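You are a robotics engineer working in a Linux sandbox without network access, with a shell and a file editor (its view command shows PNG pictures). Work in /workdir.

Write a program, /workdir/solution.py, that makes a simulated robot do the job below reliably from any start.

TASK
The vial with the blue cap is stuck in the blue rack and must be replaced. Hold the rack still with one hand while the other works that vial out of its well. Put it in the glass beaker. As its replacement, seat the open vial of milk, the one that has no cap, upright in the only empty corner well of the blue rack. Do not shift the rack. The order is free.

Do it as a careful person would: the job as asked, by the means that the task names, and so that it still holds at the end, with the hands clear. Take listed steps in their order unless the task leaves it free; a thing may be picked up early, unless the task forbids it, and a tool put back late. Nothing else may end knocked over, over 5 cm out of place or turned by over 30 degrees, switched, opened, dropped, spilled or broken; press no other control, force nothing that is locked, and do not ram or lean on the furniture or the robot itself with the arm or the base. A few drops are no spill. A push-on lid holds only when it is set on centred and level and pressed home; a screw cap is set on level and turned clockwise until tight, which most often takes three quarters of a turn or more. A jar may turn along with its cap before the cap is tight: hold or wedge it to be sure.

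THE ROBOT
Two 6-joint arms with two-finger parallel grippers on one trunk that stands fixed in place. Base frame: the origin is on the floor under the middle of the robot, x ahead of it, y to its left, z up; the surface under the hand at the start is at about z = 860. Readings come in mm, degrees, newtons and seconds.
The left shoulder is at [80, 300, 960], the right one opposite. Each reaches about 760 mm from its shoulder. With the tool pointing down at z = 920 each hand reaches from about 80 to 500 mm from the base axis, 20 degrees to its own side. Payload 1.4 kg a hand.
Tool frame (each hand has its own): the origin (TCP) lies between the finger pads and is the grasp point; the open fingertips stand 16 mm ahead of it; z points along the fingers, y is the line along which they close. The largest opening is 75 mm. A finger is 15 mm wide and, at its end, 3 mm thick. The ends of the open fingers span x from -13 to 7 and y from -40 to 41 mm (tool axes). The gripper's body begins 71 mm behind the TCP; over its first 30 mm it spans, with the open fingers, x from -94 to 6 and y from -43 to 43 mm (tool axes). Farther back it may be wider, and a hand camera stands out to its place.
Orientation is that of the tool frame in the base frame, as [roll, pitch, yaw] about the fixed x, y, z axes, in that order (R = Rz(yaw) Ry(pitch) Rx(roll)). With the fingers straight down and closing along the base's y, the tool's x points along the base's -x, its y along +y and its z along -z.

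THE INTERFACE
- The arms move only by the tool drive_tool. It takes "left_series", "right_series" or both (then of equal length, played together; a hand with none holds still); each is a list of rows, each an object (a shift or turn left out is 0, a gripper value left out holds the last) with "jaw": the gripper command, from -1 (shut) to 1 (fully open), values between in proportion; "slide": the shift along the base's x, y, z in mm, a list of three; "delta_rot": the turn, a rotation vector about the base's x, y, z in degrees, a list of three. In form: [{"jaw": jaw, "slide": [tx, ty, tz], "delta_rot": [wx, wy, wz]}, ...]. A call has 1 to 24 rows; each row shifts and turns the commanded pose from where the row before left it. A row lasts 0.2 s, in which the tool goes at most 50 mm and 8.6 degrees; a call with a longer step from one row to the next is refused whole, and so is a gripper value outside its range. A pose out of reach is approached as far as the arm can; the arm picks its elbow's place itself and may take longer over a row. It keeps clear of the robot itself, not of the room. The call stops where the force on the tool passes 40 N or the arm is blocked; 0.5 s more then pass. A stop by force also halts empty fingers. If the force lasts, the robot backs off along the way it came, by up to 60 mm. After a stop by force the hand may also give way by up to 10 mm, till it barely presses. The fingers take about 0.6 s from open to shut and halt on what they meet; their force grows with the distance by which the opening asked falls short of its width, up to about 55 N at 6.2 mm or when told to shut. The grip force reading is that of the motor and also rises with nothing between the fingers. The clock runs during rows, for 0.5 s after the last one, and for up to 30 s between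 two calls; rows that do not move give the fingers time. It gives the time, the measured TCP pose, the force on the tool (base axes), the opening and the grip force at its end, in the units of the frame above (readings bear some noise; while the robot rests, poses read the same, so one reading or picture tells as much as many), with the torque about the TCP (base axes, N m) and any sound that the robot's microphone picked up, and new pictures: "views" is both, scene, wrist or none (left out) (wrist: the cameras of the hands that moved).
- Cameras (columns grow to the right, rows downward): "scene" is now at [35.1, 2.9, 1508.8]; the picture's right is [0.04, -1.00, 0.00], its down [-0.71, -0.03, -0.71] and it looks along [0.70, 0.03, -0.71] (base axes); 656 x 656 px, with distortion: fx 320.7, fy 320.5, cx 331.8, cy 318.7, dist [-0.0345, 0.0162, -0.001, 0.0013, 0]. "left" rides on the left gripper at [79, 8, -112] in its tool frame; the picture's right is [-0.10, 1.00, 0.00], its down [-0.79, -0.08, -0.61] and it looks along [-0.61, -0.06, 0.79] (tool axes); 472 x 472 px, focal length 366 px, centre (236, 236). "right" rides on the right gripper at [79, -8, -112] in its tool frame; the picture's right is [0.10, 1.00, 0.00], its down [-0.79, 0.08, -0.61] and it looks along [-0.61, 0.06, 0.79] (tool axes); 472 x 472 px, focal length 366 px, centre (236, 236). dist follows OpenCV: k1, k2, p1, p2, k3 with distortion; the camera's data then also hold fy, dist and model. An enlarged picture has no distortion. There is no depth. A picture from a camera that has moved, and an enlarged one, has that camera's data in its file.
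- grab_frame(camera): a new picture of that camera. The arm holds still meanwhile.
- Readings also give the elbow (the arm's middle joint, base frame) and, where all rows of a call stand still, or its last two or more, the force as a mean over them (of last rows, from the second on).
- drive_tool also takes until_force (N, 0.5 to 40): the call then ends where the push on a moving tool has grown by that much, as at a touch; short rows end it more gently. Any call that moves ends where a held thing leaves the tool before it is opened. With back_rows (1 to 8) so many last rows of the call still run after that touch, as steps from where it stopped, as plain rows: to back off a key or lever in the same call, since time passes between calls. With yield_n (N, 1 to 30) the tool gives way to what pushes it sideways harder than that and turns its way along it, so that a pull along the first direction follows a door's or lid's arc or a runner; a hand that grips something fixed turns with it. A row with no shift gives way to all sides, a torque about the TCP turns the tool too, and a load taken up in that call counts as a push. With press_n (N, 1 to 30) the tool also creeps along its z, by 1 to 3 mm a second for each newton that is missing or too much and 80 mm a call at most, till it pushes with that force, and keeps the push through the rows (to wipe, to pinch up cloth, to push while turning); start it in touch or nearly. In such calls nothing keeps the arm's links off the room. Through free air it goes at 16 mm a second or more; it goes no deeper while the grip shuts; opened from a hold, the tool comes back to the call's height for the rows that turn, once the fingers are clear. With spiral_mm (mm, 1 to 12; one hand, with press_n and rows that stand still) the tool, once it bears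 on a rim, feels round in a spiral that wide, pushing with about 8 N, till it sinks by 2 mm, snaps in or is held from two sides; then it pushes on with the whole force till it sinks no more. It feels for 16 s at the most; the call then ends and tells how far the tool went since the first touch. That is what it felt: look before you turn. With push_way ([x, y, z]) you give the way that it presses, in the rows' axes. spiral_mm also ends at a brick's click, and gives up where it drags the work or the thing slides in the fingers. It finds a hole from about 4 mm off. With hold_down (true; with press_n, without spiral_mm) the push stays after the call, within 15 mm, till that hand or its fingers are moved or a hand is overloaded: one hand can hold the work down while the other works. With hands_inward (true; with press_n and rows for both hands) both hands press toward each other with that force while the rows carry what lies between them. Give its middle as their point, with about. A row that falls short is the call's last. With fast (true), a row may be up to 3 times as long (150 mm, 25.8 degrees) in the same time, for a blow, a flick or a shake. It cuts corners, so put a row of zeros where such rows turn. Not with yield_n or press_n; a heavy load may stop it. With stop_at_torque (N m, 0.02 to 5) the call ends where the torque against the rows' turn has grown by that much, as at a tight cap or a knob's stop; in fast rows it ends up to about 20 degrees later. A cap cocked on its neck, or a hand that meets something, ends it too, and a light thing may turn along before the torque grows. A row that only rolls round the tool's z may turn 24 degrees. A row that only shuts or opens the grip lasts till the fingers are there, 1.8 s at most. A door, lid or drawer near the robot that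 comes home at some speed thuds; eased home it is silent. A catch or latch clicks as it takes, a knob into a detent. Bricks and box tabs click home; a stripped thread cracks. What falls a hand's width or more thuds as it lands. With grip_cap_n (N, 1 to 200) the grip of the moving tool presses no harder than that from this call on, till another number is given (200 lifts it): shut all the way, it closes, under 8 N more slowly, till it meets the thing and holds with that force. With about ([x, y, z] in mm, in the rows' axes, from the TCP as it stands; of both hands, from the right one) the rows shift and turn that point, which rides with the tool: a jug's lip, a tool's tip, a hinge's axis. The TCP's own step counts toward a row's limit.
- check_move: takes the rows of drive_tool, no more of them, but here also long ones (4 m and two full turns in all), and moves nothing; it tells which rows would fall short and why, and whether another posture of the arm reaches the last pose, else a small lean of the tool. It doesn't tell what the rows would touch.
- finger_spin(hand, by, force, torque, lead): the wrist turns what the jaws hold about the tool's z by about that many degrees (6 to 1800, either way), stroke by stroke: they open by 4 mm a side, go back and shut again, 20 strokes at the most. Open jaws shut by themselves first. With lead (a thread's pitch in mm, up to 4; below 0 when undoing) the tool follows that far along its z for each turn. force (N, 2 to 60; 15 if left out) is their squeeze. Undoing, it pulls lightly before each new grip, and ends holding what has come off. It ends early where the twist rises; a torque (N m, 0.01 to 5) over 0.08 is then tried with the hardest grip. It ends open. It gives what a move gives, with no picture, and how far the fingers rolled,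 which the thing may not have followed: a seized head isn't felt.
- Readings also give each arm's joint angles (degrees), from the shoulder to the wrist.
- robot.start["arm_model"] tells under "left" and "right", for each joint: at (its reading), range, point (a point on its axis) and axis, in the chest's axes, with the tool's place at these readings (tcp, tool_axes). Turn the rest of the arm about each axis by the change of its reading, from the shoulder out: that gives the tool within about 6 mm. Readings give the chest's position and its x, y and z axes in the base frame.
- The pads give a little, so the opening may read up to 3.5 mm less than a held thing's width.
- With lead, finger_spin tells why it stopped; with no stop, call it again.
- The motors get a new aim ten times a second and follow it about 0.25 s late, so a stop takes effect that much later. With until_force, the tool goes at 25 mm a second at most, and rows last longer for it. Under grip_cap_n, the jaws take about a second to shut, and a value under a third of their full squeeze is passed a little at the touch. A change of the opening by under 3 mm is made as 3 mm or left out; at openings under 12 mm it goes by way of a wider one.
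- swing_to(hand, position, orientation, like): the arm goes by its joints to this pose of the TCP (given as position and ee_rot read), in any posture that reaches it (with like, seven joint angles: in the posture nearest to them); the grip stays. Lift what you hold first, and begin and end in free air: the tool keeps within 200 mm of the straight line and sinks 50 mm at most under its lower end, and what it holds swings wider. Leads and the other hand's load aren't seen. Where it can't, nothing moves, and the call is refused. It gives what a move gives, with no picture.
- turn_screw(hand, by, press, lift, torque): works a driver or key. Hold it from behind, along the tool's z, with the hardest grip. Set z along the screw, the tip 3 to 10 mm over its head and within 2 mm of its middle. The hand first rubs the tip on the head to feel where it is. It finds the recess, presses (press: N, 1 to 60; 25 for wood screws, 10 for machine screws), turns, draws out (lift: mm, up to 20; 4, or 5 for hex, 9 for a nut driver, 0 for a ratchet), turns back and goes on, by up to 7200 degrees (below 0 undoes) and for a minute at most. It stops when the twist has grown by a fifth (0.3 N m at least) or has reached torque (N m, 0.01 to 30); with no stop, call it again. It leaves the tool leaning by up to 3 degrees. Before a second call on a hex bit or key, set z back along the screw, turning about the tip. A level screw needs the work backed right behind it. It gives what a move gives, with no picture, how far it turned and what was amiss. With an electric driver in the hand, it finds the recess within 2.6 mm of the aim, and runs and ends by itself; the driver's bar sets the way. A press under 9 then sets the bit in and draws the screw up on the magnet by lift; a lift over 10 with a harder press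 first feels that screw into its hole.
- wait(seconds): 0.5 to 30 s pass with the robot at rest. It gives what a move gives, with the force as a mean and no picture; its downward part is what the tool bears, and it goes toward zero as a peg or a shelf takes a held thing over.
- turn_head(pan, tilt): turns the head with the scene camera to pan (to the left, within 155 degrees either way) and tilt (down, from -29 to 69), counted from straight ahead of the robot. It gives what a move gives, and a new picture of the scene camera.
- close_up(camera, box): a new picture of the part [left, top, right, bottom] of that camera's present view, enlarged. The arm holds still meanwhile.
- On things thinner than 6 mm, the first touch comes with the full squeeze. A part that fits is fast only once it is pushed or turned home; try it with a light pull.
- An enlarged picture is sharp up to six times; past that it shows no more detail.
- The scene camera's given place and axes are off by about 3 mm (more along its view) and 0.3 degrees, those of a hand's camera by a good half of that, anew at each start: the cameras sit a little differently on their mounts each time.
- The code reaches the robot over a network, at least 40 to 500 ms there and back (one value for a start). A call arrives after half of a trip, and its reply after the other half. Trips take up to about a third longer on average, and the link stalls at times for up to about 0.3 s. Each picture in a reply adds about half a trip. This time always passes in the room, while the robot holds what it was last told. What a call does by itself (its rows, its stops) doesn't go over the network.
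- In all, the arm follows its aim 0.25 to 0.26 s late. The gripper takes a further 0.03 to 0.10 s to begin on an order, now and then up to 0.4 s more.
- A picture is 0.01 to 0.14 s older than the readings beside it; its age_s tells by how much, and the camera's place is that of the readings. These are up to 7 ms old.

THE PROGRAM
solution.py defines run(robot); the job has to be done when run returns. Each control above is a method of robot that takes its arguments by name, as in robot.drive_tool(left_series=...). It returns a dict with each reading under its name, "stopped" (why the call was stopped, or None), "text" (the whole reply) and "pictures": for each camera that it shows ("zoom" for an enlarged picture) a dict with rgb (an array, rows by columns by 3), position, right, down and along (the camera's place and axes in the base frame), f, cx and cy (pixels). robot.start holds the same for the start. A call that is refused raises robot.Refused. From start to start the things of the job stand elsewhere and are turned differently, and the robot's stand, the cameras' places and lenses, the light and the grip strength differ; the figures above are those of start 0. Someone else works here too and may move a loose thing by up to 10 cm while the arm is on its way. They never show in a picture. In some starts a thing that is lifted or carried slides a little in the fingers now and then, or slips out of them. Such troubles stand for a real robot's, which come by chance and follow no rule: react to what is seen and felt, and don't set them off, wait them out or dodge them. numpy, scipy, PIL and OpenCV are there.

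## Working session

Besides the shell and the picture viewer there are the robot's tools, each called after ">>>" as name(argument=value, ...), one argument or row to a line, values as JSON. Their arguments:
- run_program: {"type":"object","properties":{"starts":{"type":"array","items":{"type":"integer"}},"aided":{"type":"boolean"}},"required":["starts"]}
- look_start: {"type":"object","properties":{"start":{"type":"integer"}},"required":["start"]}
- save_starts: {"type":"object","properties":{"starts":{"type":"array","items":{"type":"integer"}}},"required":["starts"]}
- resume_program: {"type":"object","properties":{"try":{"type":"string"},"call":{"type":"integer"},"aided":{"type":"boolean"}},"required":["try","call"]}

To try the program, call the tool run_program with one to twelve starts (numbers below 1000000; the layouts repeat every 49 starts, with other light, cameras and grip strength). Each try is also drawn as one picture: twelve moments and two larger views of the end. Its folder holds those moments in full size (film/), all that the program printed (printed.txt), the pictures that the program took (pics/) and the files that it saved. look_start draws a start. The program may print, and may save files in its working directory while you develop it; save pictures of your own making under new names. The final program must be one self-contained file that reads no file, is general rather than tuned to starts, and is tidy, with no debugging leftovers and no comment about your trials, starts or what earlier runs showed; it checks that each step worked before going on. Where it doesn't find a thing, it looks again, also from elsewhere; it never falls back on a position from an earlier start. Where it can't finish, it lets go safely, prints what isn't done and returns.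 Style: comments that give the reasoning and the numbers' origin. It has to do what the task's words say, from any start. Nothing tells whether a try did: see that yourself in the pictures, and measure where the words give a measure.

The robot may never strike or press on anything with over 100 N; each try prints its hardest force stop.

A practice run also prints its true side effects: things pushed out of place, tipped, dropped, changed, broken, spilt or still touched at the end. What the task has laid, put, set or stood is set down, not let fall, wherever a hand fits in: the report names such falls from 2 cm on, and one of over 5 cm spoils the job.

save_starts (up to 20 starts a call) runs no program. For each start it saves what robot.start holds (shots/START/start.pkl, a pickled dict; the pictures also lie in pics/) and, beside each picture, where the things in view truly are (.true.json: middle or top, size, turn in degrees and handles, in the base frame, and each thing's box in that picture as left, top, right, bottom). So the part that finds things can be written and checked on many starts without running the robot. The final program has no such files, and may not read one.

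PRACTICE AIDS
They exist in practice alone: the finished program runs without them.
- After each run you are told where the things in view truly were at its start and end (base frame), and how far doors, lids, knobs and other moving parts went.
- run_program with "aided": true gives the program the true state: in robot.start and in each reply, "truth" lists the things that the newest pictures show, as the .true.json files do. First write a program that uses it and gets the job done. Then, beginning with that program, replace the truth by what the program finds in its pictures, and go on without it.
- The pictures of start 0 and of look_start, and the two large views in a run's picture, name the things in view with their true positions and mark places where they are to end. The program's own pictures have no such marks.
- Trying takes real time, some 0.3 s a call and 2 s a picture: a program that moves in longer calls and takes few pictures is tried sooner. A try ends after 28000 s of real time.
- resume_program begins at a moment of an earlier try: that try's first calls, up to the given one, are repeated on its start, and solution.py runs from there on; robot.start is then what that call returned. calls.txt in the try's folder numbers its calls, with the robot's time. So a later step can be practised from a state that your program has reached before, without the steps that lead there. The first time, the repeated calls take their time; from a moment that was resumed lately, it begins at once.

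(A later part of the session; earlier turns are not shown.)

>>> run_program(
  starts=[220,221,222,223,224,225,226,227,229,230],
)

```text
start 220: the program ran to its end; ended at 372 s after 215 calls; force stops 0; side effects: none; picture: runs/057_start220/film.png
truly, at the start (base frame, mm): sample rack middle [588.0, 254.0, 903.0], turned 96.0 degrees; lab beaker middle [640.0, -191.0, 907.0], turned -64.0 degrees; spare vial middle [551.0, -298.0, 898.0], turned 5.0 degrees; sample vial middle [512.0, 315.0, 923.0], turned -174.0 degrees; sample vial middle [517.0, 270.0, 923.0], turned -174.0 degrees; vial cap middle [512.0, 315.0, 958.0], turned -174.0 degrees; vial cap middle [517.0, 270.0, 958.0], turned -174.0 degrees; sample vial middle [522.0, 224.0, 923.0], turned -174.0 degrees; vial cap middle [522.0, 224.0, 958.0], turned -174.0 degrees; sample vial middle [527.0, 178.0, 923.0], turned -174.0 degrees; vial cap middle [527.0, 178.0, 958.0], turned -174.0 degrees; sample vial middle [531.0, 132.0, 923.0], turned -174.0 degrees; vial cap middle [531.0, 132.0, 958.0], turned -174.0 degrees; sample vial middle [536.0, 87.0, 923.0], turned -174.0 degrees; vial cap middle [536.0, 87.0, 958.0], turned -174.0 degrees; right bench drawer middle [602.0, -63.0, 718.0], slid to 0.0 (shut 0.0, open 360.0)
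truly, at the end (base frame, mm): sample rack middle [588.0, 254.0, 903.0], turned 96.0 degrees; lab beaker middle [639.0, -192.0, 907.0], turned -62.0 degrees; spare vial middle [640.0, 420.0, 923.0], turned 66.0 degrees; vial cap middle [503.0, 407.0, 958.0], turned -174.0 degrees; vial cap middle [507.0, 361.0, 958.0], turned -174.0 degrees; sample vial middle [503.0, 407.0, 923.0], turned -174.0 degrees; sample vial middle [507.0, 361.0, 923.0], turned -174.0 degrees; vial cap middle [512.0, 315.0, 958.0], turned -174.0 degrees; sample vial middle [512.0, 315.0, 923.0], turned -174.0 degrees; vial cap middle [517.0, 270.0, 958.0], turned -174.0 degrees; sample vial middle [517.0, 270.0, 923.0], turned -174.0 degrees; vial cap middle [522.0, 224.0, 958.0], turned -174.0 degrees; sample vial middle [522.0, 224.0, 923.0], turned -174.0 degrees; vial cap middle [527.0, 178.0, 958.0], turned -174.0 degrees; sample vial middle [527.0, 178.0, 923.0], turned -174.0 degrees; vial cap middle [531.0, 132.0, 958.0], turned -174.0 degrees
truly, parts that move: right bench drawer slides from 0 (shut) to 360 (open) mm: 0 at the start, 0 to 0 on the way, 0 at the end; mixer switch turns from 0 (shut) to 60 (open) degrees: 0 at the start, 0 to 0 on the way, 0 at the end; count button slides from 0 (shut) to 3 (open) mm: -0 at the start, -0 to -0 on the way, -0 at the end; mixer cup slides from 0 (shut) to 4 (open) mm: -0 at the start, -0 to -0 on the way, -0 at the end; right bay front latch turns from 0 (shut) to 90 (open) degrees: 90 at the start, 90 to 90 on the way, 90 at the end
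Done: both vials are seen in their places.

start 221: the program ran to its end; ended at 396 s after 227 calls; force stops 0; side effects: none; picture: runs/057_start221/film.png
truly, at the start (base frame, mm): sample rack middle [604.0, 93.0, 903.0], turned 89.0 degrees; lab beaker middle [652.0, -223.0, 907.0], turned -31.0 degrees; spare vial middle [555.0, -259.0, 898.0], turned 3.0 degrees; sample vial middle [538.0, 255.0, 923.0], turned 179.0 degrees; vial cap middle [538.0, 255.0, 958.0], turned 179.0 degrees; sample vial middle [537.0, 209.0, 923.0], turned 179.0 degrees; vial cap middle [537.0, 209.0, 958.0], turned 179.0 degrees; sample vial middle [536.0, 163.0, 923.0], turned 179.0 degrees; vial cap middle [536.0, 163.0, 958.0], turned 179.0 degrees; sample vial middle [535.0, 117.0, 923.0], turned 179.0 degrees; vial cap middle [535.0, 117.0, 958.0], turned 179.0 degrees; sample vial middle [535.0, 71.0, 923.0], turned 179.0 degrees; sample vial middle [532.0, -67.0, 923.0], turned 179.0 degrees; vial cap middle [535.0, 71.0, 958.0], turned 179.0 degrees; vial cap middle [532.0, -67.0, 958.0], turned 179.0 degrees; sample vial middle [534.0, 25.0, 923.0], turned 179.0 degrees
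truly, at the end (base frame, mm): sample rack middle [604.0, 93.0, 903.0], turned 89.0 degrees; lab beaker middle [652.0, -223.0, 907.0], turned -31.0 degrees; spare vial middle [674.0, 252.0, 923.0], turned 43.0 degrees; vial cap middle [538.0, 255.0, 958.0], turned 179.0 degrees; sample vial middle [538.0, 255.0, 923.0], turned 179.0 degrees; vial cap middle [537.0, 209.0, 958.0], turned 179.0 degrees; sample vial middle [537.0, 209.0, 923.0], turned 179.0 degrees; vial cap middle [536.0, 163.0, 958.0], turned 179.0 degrees; sample vial middle [536.0, 163.0, 923.0], turned 179.0 degrees
truly, parts that move: right bench drawer slides from 0 (shut) to 360 (open) mm: 0 at the start, 0 to 0 on the way, 0 at the end; mixer switch turns from 0 (shut) to 60 (open) degrees: 0 at the start, 0 to 0 on the way, 0 at the end; right bay front latch turns from 0 (shut) to 90 (open) degrees: 90 at the start, 90 to 90 on the way, 90 at the end; mixer cup slides from 0 (shut) to 4 (open) mm: -0 at the start, -0 to -0 on the way, -0 at the end; count button slides from 0 (shut) to 3 (open) mm: -0 at the start, -0 to -0 on the way, -0 at the end
Done: both vials are seen in their places.

start 222: the program ran to its end; ended at 377 s after 210 calls; force stops 0; side effects: none; picture: runs/057_start222/film.png
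truly, at the start (base frame, mm): sample rack middle [550.0, 198.0, 905.0], turned 78.0 degrees; lab beaker middle [515.0, -195.0, 907.0], turned -15.0 degrees; spare vial middle [633.0, -149.0, 898.0], turned 121.0 degrees; sample vial middle [497.0, 281.0, 923.0], turned 167.0 degrees; sample vial middle [487.0, 236.0, 923.0], turned 167.0 degrees; vial cap middle [496.0, 281.0, 958.0], turned 167.0 degrees; vial cap middle [486.0, 236.0, 958.0], turned 167.0 degrees; sample vial middle [477.0, 191.0, 923.0], turned 167.0 degrees; vial cap middle [506.0, 326.0, 958.0], turned 167.0 degrees; vial cap middle [476.0, 191.0, 958.0], turned 167.0 degrees; sample vial middle [467.0, 146.0, 923.0], turned 167.0 degrees; vial cap middle [466.0, 146.0, 958.0], turned 167.0 degrees; sample vial middle [457.0, 101.0, 923.0], turned 167.0 degrees; vial cap middle [456.0, 101.0, 958.0], turned 167.0 degrees; sample vial middle [447.0, 56.0, 923.0], turned 167.0 degrees; vial cap middle [446.0, 56.0, 958.0], turned 167.0 degrees
truly, at the end (base frame, mm): sample rack middle [550.0, 198.0, 905.0], turned 78.0 degrees; lab beaker middle [515.0, -195.0, 907.0], turned -15.0 degrees; spare vial middle [650.0, 340.0, 926.0], turned -154.0 degrees; vial cap middle [516.0, 370.0, 958.0], turned 167.0 degrees; vial cap middle [506.0, 326.0, 958.0], turned 167.0 degrees; sample vial middle [517.0, 370.0, 923.0], turned 167.0 degrees; vial cap middle [496.0, 281.0, 958.0], turned 167.0 degrees; sample vial middle [507.0, 325.0, 923.0], turned 167.0 degrees; sample vial middle [497.0, 281.0, 923.0], turned 167.0 degrees; vial cap middle [486.0, 236.0, 958.0], turned 167.0 degrees; sample vial middle [487.0, 236.0, 923.0], turned 167.0 degrees; vial cap middle [476.0, 191.0, 958.0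], turned 167.0 degrees; sample vial middle [477.0, 191.0, 923.0], turned 167.0 degrees; vial cap middle [515.0, -196.0, 937.0], turned 113.0 degrees; vial cap middle [466.0, 146.0, 958.0], turned 167.0 degrees; sample vial middle [467.0, 146.0, 923.0], turned 167.0 degrees
truly, parts that move: mixer switch turns from 0 (shut) to 60 (open) degrees: 0 at the start, 0 to 0 on the way, 0 at the end; right bench drawer slides from 0 (shut) to 360 (open) mm: 0 at the start, 0 to 0 on the way, 0 at the end; right bay front latch turns from 0 (shut) to 90 (open) degrees: 90 at the start, 90 to 90 on the way, 90 at the end; mixer cup slides from 0 (shut) to 4 (open) mm: -0 at the start, -0 to -0 on the way, -0 at the end; count button slides from 0 (shut) to 3 (open) mm: -0 at the start, -0 to -0 on the way, -0 at the end
Done: both vials are seen in their places.

start 223: the program ran to its end; ended at 237 s after 135 calls; force stops 0; side effects: none; picture: runs/057_start223/film.png
truly, at the start (base frame, mm): sample rack middle [480.0, 244.0, 903.0], turned 76.0 degrees; lab beaker middle [503.0, -89.0, 907.0], turned 142.0 degrees; spare vial middle [470.0, -222.0, 898.0], turned -109.0 degrees; sample vial middle [430.0, 328.0, 923.0], turned 166.0 degrees; sample vial middle [442.0, 372.0, 923.0], turned 166.0 degrees; sample vial middle [419.0, 283.0, 923.0], turned 166.0 degrees; vial cap middle [430.0, 328.0, 958.0], turned 166.0 degrees; vial cap middle [442.0, 372.0, 958.0], turned 166.0 degrees; vial cap middle [419.0, 283.0, 958.0], turned 166.0 degrees; vial cap middle [453.0, 417.0, 958.0], turned 166.0 degrees; sample vial middle [407.0, 239.0, 923.0], turned 166.0 degrees; vial cap middle [407.0, 239.0, 958.0], turned 166.0 degrees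; sample vial middle [396.0, 194.0, 923.0], turned 166.0 degrees; vial cap middle [396.0, 194.0, 958.0], turned 166.0 degrees; sample vial middle [385.0, 150.0, 923.0], turned 166.0 degrees; vial cap middle [385.0, 150.0, 958.0], turned 166.0 degrees
truly, at the end (base frame, mm): sample rack middle [480.0, 244.0, 903.0], turned 76.0 degrees; lab beaker middle [503.0, -89.0, 907.0], turned 142.0 degrees; spare vial middle [586.0, 384.0, 923.0], turned -95.0 degrees; vial cap middle [453.0, 417.0, 958.0], turned 166.0 degrees; vial cap middle [442.0, 372.0, 958.0], turned 166.0 degrees; sample vial middle [453.0, 417.0, 923.0], turned 166.0 degrees; vial cap middle [430.0, 328.0, 958.0], turned 166.0 degrees; sample vial middle [442.0, 372.0, 923.0], turned 166.0 degrees; sample vial middle [430.0, 328.0, 923.0], turned 166.0 degrees; vial cap middle [419.0, 283.0, 958.0], turned 166.0 degrees; sample vial middle [419.0, 283.0, 923.0], turned 166.0 degrees; vial cap middle [408.0, 239.0, 958.0], turned 166.0 degrees; sample vial middle [408.0, 239.0, 923.0], turned 166.0 degrees; vial cap middle [396.0, 194.0, 958.0], turned 166.0 degrees; sample vial middle [396.0, 194.0, 923.0], turned 166.0 degrees; vial cap middle [385.0, 150.0, 958.0], turned 166.0 degrees
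truly, parts that move: mixer switch turns from 0 (shut) to 60 (open) degrees: 0 at the start, 0 to 0 on the way, 0 at the end; mixer cup slides from 0 (shut) to 4 (open) mm: -0 at the start, -0 to -0 on the way, -0 at the end; right bench drawer slides from 0 (shut) to 360 (open) mm: 0 at the start, 0 to 0 on the way, 0 at the end; right bay front latch turns from 0 (shut) to 90 (open) degrees: 90 at the start, 90 to 90 on the way, 90 at the end; count button slides from 0 (shut) to 3 (open) mm: -0 at the start, -0 to -0 on the way, -0 at the end
Done: both vials are seen in their places.

start 224: the program ran to its end; ended at 294 s after 173 calls; force stops 0; side effects: none; picture: runs/057_start224/film.png
truly, at the start (base frame, mm): sample rack middle [584.0, 111.0, 903.0], turned -169.0 degrees; spare vial middle [548.0, 174.0, 923.0], turned -78.0 degrees; lab beaker middle [615.0, -292.0, 907.0], turned 95.0 degrees; spare vial middle [545.0, -139.0, 898.0], turned -165.0 degrees; vial cap middle [548.0, 174.0, 958.0], turned -78.0 degrees; right bench drawer middle [552.0, -113.0, 718.0], slid to 0.0 (shut 0.0, open 360.0); sample vial middle [440.0, 11.0, 923.0], turned -78.0 degrees; vial cap middle [440.0, 11.0, 958.0], turned -78.0 degrees; vial cap middle [485.0, 20.0, 958.0], turned -78.0 degrees; vial cap middle [530.0, 30.0, 958.0], turned -78.0 degrees; mixer switch middle [698.0, -190.0, 896.0], turned to 0.0 degrees (shut 0.0, open 60.0); vial cap middle [575.0, 39.0, 958.0], turned -78.0 degrees; count button middle [728.0, 295.0, 932.0], slid to -0.0 (shut 0.0, open 3.0); sample vial middle [728.0, 211.0, 923.0], turned -78.0 degrees; vial cap middle [620.0, 48.0, 958.0], turned -78.0 degrees; vial cap middle [728.0, 211.0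, 958.0], turned -78.0 degrees
truly, at the end (base frame, mm): sample rack middle [584.0, 111.0, 903.0], turned -169.0 degrees; spare vial middle [622.0, -288.0, 902.0], turned -137.0 degrees; lab beaker middle [615.0, -291.0, 907.0], turned 95.0 degrees; spare vial middle [414.0, 146.0, 923.0], turned -143.0 degrees; vial cap middle [622.0, -288.0, 937.0], turned -137.0 degrees; right bay front latch middle [692.0, 475.0, 984.0], turned to 90.0 degrees (shut 0.0, open 90.0)
truly, parts that move: right bench drawer slides from 0 (shut) to 360 (open) mm: 0 at the start, 0 to 0 on the way, 0 at the end; mixer switch turns from 0 (shut) to 60 (open) degrees: 0 at the start, 0 to 0 on the way, 0 at the end; count button slides from 0 (shut) to 3 (open) mm: -0 at the start, -0 to -0 on the way, -0 at the end; right bay front latch turns from 0 (shut) to 90 (open) degrees: 90 at the start, 90 to 90 on the way, 90 at the end; middle bench drawer slides from 0 (shut) to 360 (open) mm: 0 at the start, 0 to 0 on the way, 0 at the end; mixer cup slides from 0 (shut) to 4 (open) mm: -0 at the start, -0 to -0 on the way, -0 at the end
Done: both vials are seen in their places.

start 225: the program ran to its end; ended at 281 s after 170 calls; force stops 0; side effects: none; picture: runs/057_start225/film.png
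truly, at the start (base frame, mm): sample rack middle [503.0, 134.0, 903.0], turned 86.0 degrees; lab beaker middle [526.0, -279.0, 907.0], turned -83.0 degrees; spare vial middle [556.0, -193.0, 898.0], turned -169.0 degrees; sample vial middle [444.0, 299.0, 923.0], turned 177.0 degrees; sample vial middle [441.0, 253.0, 923.0], turned 177.0 degrees; vial cap middle [444.0, 299.0, 958.0], turned 177.0 degrees; vial cap middle [441.0, 253.0, 958.0], turned 177.0 degrees; sample vial middle [438.0, 207.0, 923.0], turned 177.0 degrees; vial cap middle [438.0, 207.0, 958.0], turned 177.0 degrees; sample vial middle [436.0, 161.0, 923.0], turned 177.0 degrees; vial cap middle [436.0, 161.0, 958.0], turned 177.0 degrees; sample vial middle [433.0, 115.0, 923.0], turned 177.0 degrees; vial cap middle [433.0, 115.0, 958.0], turned 177.0 degrees; sample vial middle [430.0, 69.0, 923.0], turned 177.0 degrees; vial cap middle [430.0, 69.0, 958.0], turned 177.0 degrees; sample vial middle [427.0, 23.0, 923.0], turned 177.0 degrees
truly, at the end (base frame, mm): sample rack middle [503.0, 134.0, 903.0], turned 86.0 degrees; lab beaker middle [526.0, -279.0, 907.0], turned -83.0 degrees; spare vial middle [583.0, 290.0, 923.0], turned -165.0 degrees; vial cap middle [444.0, 299.0, 958.0], turned 176.0 degrees; sample vial middle [444.0, 299.0, 923.0], turned 176.0 degrees; vial cap middle [441.0, 253.0, 958.0], turned 176.0 degrees; sample vial middle [441.0, 253.0, 923.0], turned 176.0 degrees; vial cap middle [439.0, 207.0, 958.0], turned 176.0 degrees; vial cap middle [516.0, -282.0, 937.0], turned 114.0 degrees; sample vial middle [439.0, 207.0, 923.0], turned 176.0 degrees; right bay front latch middle [642.0, 525.0, 984.0], turned to 90.0 degrees (shut 0.0, open 90.0);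 vial cap middle [436.0, 161.0, 958.0], turned 176.0 degrees; sample vial middle [436.0, 161.0, 923.0], turned 176.0 degrees; vial cap middle [433.0, 115.0, 958.0], turned 176.0 degrees; sample vial middle [433.0, 115.0, 923.0], turned 176.0 degrees; count button middle [678.0, 345.0, 932.0], slid to -0.0 (shut 0.0, open 3.0)
truly, parts that move: right bench drawer slides from 0 (shut) to 360 (open) mm: 0 at the start, 0 to 0 on the way, 0 at the end; right bay front latch turns from 0 (shut) to 90 (open) degrees: 90 at the start, 90 to 90 on the way, 90 at the end; count button slides from 0 (shut) to 3 (open) mm: -0 at the start, -0 to -0 on the way, -0 at the end; mixer switch turns from 0 (shut) to 60 (open) degrees: 0 at the start, 0 to 0 on the way, 0 at the end; mixer cup slides from 0 (shut) to 4 (open) mm: -0 at the start, -0 to -0 on the way, -0 at the end
Done: both vials are seen in their places.

start 226: the program ran to its end; ended at 291 s after 177 calls; force stops 0; side effects: none; picture: runs/057_start226/film.png
truly, at the start (base frame, mm): sample rack middle [538.0, 304.0, 903.0], turned -88.0 degrees; lab beaker middle [606.0, -143.0, 907.0], turned 54.0 degrees; spare vial middle [489.0, -129.0, 898.0], turned -173.0 degrees; tray 5 rack front left well top [475.0, 141.0, 885.0], turned -88.0 degrees; vial cap middle [470.0, 279.0, 958.0], turned 2.0 degrees; sample vial middle [606.0, 329.0, 923.0], turned 2.0 degrees; sample vial middle [608.0, 283.0, 923.0], turned 2.0 degrees; sample vial middle [605.0, 375.0, 923.0], turned 2.0 degrees; vial cap middle [606.0, 329.0, 958.0], turned 2.0 degrees; vial cap middle [608.0, 283.0, 958.0], turned 2.0 degrees; sample vial middle [609.0, 237.0, 923.0], turned 2.0 degrees; vial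 cap middle [605.0, 375.0, 958.0], turned 2.0 degrees; vial cap middle [609.0, 237.0, 958.0], turned 2.0 degrees; sample vial middle [603.0, 421.0, 923.0], turned 2.0 degrees; sample vial middle [611.0, 191.0, 923.0], turned 2.0 degrees; vial cap middle [603.0, 421.0, 958.0], turned 2.0 degrees
truly, at the end (base frame, mm): sample rack middle [538.0, 304.0, 903.0], turned -88.0 degrees; spare vial middle [611.0, -141.0, 902.0], turned -55.0 degrees; lab beaker middle [606.0, -143.0, 907.0], turned 54.0 degrees; spare vial middle [475.0, 141.0, 923.0], turned -156.0 degrees; vial cap middle [463.0, 462.0, 958.0], turned 2.0 degrees; sample vial middle [463.0, 462.0, 923.0], turned 2.0 degrees; vial cap middle [601.0, 467.0, 958.0], turned 2.0 degrees; vial cap middle [603.0, 421.0, 958.0], turned 2.0 degrees; sample vial middle [601.0, 467.0, 923.0], turned 2.0 degrees; vial cap middle [605.0, 375.0, 958.0], turned 2.0 degrees; sample vial middle [603.0, 421.0, 923.0], turned 2.0 degrees; sample vial middle [605.0, 375.0, 923.0], turned 2.0 degrees; vial cap middle [606.0, 329.0, 958.0], turned 2.0 degrees; sample vial middle [606.0, 329.0, 923.0], turned 2.0 degrees; vial cap middle [608.0, 283.0, 958.0], turned 2.0 degrees; sample vial middle [608.0, 283.0, 923.0], turned 2.0 degrees
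truly, parts that move: mixer switch turns from 0 (shut) to 60 (open) degrees: 0 at the start, 0 to 0 on the way, 0 at the end; right bench drawer slides from 0 (shut) to 360 (open) mm: 0 at the start, 0 to 0 on the way, 0 at the end; mixer cup slides from 0 (shut) to 4 (open) mm: -0 at the start, -0 to -0 on the way, -0 at the end
Done: both vials are seen in their places.

start 227: the program ran to its end; ended at 336 s after 183 calls; force stops 0; side effects: none; picture: runs/057_start227/film.png
truly, at the start (base frame, mm): sample rack middle [615.0, 177.0, 903.0], turned 179.0 degrees; lab beaker middle [510.0, -154.0, 907.0], turned 52.0 degrees; spare vial middle [410.0, -121.0, 898.0], turned 175.0 degrees; sample vial middle [453.0, 109.0, 923.0], turned -90.0 degrees; vial cap middle [453.0, 109.0, 958.0], turned -90.0 degrees; vial cap middle [499.0, 109.0, 958.0], turned -90.0 degrees; mixer switch middle [648.0, -140.0, 896.0], turned to 0.0 degrees (shut 0.0, open 60.0); vial cap middle [593.0, 246.0, 958.0], turned -90.0 degrees; right bench drawer middle [502.0, -63.0, 718.0], slid to 0.0 (shut 0.0, open 360.0); vial cap middle [545.0, 109.0, 958.0], turned -90.0 degrees; vortex mixer plug middle [728.0, -368.0, 935.0], turned 180.0 degrees; vortex mixer cord middle [743.0, -277.0, 870.0]; vial cap middle [591.0, 108.0, 958.0], turned -90.0 degrees; count button middle [678.0, 345.0, 932.0], slid to -0.0 (shut 0.0, open 3.0); vortex mixer middle [728.0, -110.0, 903.0], turned -90.0 degrees; vial cap middle [637.0, 108.0, 958.0], turned -90.0 degrees
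truly, at the end (base frame, mm): sample rack middle [615.0, 177.0, 903.0], turned 179.0 degrees; lab beaker middle [510.0, -155.0, 907.0], turned 52.0 degrees; spare vial middle [453.0, 248.0, 923.0], turned -154.0 degrees; right bay front latch middle [642.0, 525.0, 984.0], turned to 90.0 degrees (shut 0.0, open 90.0); vial cap middle [512.0, -154.0, 937.0], turned -148.0 degrees; vial cap middle [453.0, 109.0, 958.0], turned -91.0 degrees; count button middle [678.0, 345.0, 932.0], slid to -0.0 (shut 0.0, open 3.0); sample vial middle [453.0, 109.0, 923.0], turned -91.0 degrees; vial cap middle [499.0, 109.0, 958.0], turned -91.0 degrees; middle bench drawer middle [502.0, 650.0, 718.0], slid to 0.0 (shut 0.0, open 360.0); sample vial middle [499.0, 109.0, 923.0], turned -91.0 degrees
truly, parts that move: mixer switch turns from 0 (shut) to 60 (open) degrees: 0 at the start, 0 to 0 on the way, 0 at the end; right bench drawer slides from 0 (shut) to 360 (open) mm: 0 at the start, 0 to 0 on the way, 0 at the end; count button slides from 0 (shut) to 3 (open) mm: -0 at the start, -0 to -0 on the way, -0 at the end; right bay front latch turns from 0 (shut) to 90 (open) degrees: 90 at the start, 90 to 90 on the way, 90 at the end; mixer cup slides from 0 (shut) to 4 (open) mm: -0 at the start, -0 to -0 on the way, -0 at the end; middle bench drawer slides from 0 (shut) to 360 (open) mm: 0 at the start, 0 to 0 on the way, 0 at the end
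Done: both vials are seen in their places.

start 229: the program ran to its end; ended at 314 s after 173 calls; force stops 0; side effects: none; picture: runs/057_start229/film.png
truly, at the start (base frame, mm): sample rack middle [626.0, 136.0, 903.0], turned 178.0 degrees; lab beaker middle [636.0, -260.0, 907.0], turned 62.0 degrees; spare vial middle [528.0, -146.0, 898.0], turned 161.0 degrees; sample vial middle [463.0, 73.0, 923.0], turned -92.0 degrees; vial cap middle [463.0, 73.0, 958.0], turned -92.0 degrees; vial cap middle [509.0, 71.0, 958.0], turned -92.0 degrees; vial cap middle [606.0, 206.0, 958.0], turned -92.0 degrees; right bench drawer middle [602.0, -113.0, 718.0], slid to 0.0 (shut 0.0, open 360.0); vial cap middle [555.0, 70.0, 958.0], turned -92.0 degrees; mixer switch middle [748.0, -190.0, 896.0], turned to 0.0 degrees (shut 0.0, open 60.0); vial cap middle [600.0, 68.0, 958.0], turned -92.0 degrees; vial cap middle [646.0, 66.0, 958.0], turned -92.0 degrees; vortex mixer cord middle [843.0, -327.0, 870.0]; vortex mixer plug middle [828.0, -418.0, 935.0], turned 180.0 degrees
truly, at the end (base frame, mm): sample rack middle [626.0, 136.0, 903.0], turned 178.0 degrees; lab beaker middle [637.0, -261.0, 907.0], turned 61.0 degrees; spare vial middle [469.0, 210.0, 923.0], turned -169.0 degrees; vial cap middle [643.0, -259.0, 937.0], turned -147.0 degrees; right bay front latch middle [742.0, 475.0, 984.0], turned to 90.0 degrees (shut 0.0, open 90.0)
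truly, parts that move: right bench drawer slides from 0 (shut) to 360 (open) mm: 0 at the start, 0 to 0 on the way, 0 at the end; mixer switch turns from 0 (shut) to 60 (open) degrees: 0 at the start, 0 to 0 on the way, 0 at the end; right bay front latch turns from 0 (shut) to 90 (open) degrees: 90 at the start, 90 to 90 on the way, 90 at the end; mixer cup slides from 0 (shut) to 4 (open) mm: -0 at the start, -0 to -0 on the way, -0 at the end; count button slides from 0 (shut) to 3 (open) mm: -0 at the start, -0 to -0 on the way, -0 at the end
Done: both vials are seen in their places.

start 230: the program ran to its end; ended at 213 s after 131 calls; force stops 0; side effects: none; picture: runs/057_start230/film.png
truly, at the start (base frame, mm): sample rack middle [498.0, 159.0, 903.0], turned -81.0 degrees; lab beaker middle [535.0, -200.0, 907.0], turned 45.0 degrees; spare vial middle [416.0, -262.0, 898.0], turned -44.0 degrees; mixer switch middle [698.0, -190.0, 896.0], turned to 0.0 degrees (shut 0.0, open 60.0); vial cap middle [406.0, 308.0, 958.0], turned 9.0 degrees; right bench drawer middle [552.0, -113.0, 718.0], slid to 0.0 (shut 0.0, open 360.0); sample vial middle [406.0, 308.0, 923.0], turned 9.0 degrees; vortex mixer cord middle [793.0, -327.0, 870.0]; vortex mixer middle [778.0, -160.0, 903.0], turned -90.0 degrees; sample vial middle [590.0, 10.0, 923.0], turned 9.0 degrees; mixer cup middle [790.0, -160.0, 958.0], slid to -0.0 (shut 0.0, open 4.0); vial cap middle [590.0, 10.0, 958.0], turned 9.0 degrees; vial cap middle [542.0, 329.0, 958.0], turned 9.0 degrees; sample vial middle [542.0, 329.0, 923.0], turned 9.0 degrees; sample vial middle [583.0, 56.0, 923.0], turned 9.0 degrees; vial cap middle [583.0, 56.0, 958.0], turned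 9.0 degrees
truly, at the end (base frame, mm): sample rack middle [498.0, 159.0, 903.0], turned -81.0 degrees; lab beaker middle [535.0, -200.0, 907.0], turned 45.0 degrees; spare vial middle [456.0, -12.0, 923.0], turned -14.0 degrees; vial cap middle [406.0, 308.0, 958.0], turned 9.0 degrees; sample vial middle [406.0, 308.0, 923.0], turned 9.0 degrees; vial cap middle [542.0, 328.0, 958.0], turned 9.0 degrees; sample vial middle [542.0, 328.0, 923.0], turned 9.0 degrees; vial cap middle [549.0, 283.0, 958.0], turned 9.0 degrees; sample vial middle [549.0, 283.0, 923.0], turned 9.0 degrees; vial cap middle [556.0, 238.0, 958.0], turned 9.0 degrees; sample vial middle [556.0, 238.0, 923.0], turned 9.0 degrees; vial cap middle [539.0, -199.0, 937.0], turned -8.0 degrees; right bay front latch middle [692.0, 475.0, 984.0], turned to 90.0 degrees (shut 0.0, open 90.0); vial cap middle [563.0, 192.0, 958.0], turned 9.0 degrees; sample vial middle [563.0, 192.0, 923.0], turned 9.0 degrees; vial cap middle [570.0, 147.0, 958.0], turned 9.0 degrees
truly, parts that move: mixer switch turns from 0 (shut) to 60 (open) degrees: 0 at the start, 0 to 0 on the way, 0 at the end; right bench drawer slides from 0 (shut) to 360 (open) mm: 0 at the start, 0 to 0 on the way, 0 at the end; mixer cup slides from 0 (shut) to 4 (open) mm: -0 at the start, -0 to -0 on the way, -0 at the end; right bay front latch turns from 0 (shut) to 90 (open) degrees: 90 at the start, 90 to 90 on the way, 90 at the end
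Done: both vials are seen in their places.
```

```bash
cd /workdir && cat dev/ends.py | head -40; python3 dev/ends.py 057
```

```text
import sys,glob
from PIL import Image,ImageDraw
run=sys.argv[1]; dirs=sorted(glob.glob(f'/workdir/runs/{run}_start*'),key=lambda d:int(d.split('start')[-1]))
W=250; out=Image.new('RGB',(W*6,W*((len(dirs)+2)//3)))
for i,d in enumerate(dirs):
    z=sorted(glob.glob(d+'/pics/*zoom*.png'))[-3:]
    for j,f in enumerate((z[0],z[2])):
        im=Image.open(f).convert('RGB'); w=im.width
        c=0.16 if j==0 else 0.28
        im=im.crop((int(w*c),int(w*c),int(w*(1-c)),int(w*(1-c)))).resize((W,W)); ImageDraw.Draw(im).text((3,3),d.split('start')[-1],fill='red'); out.paste(im,((i%3*2+j)*W,i//3*W))
out.save('/workdir/dev/m1.png')
```

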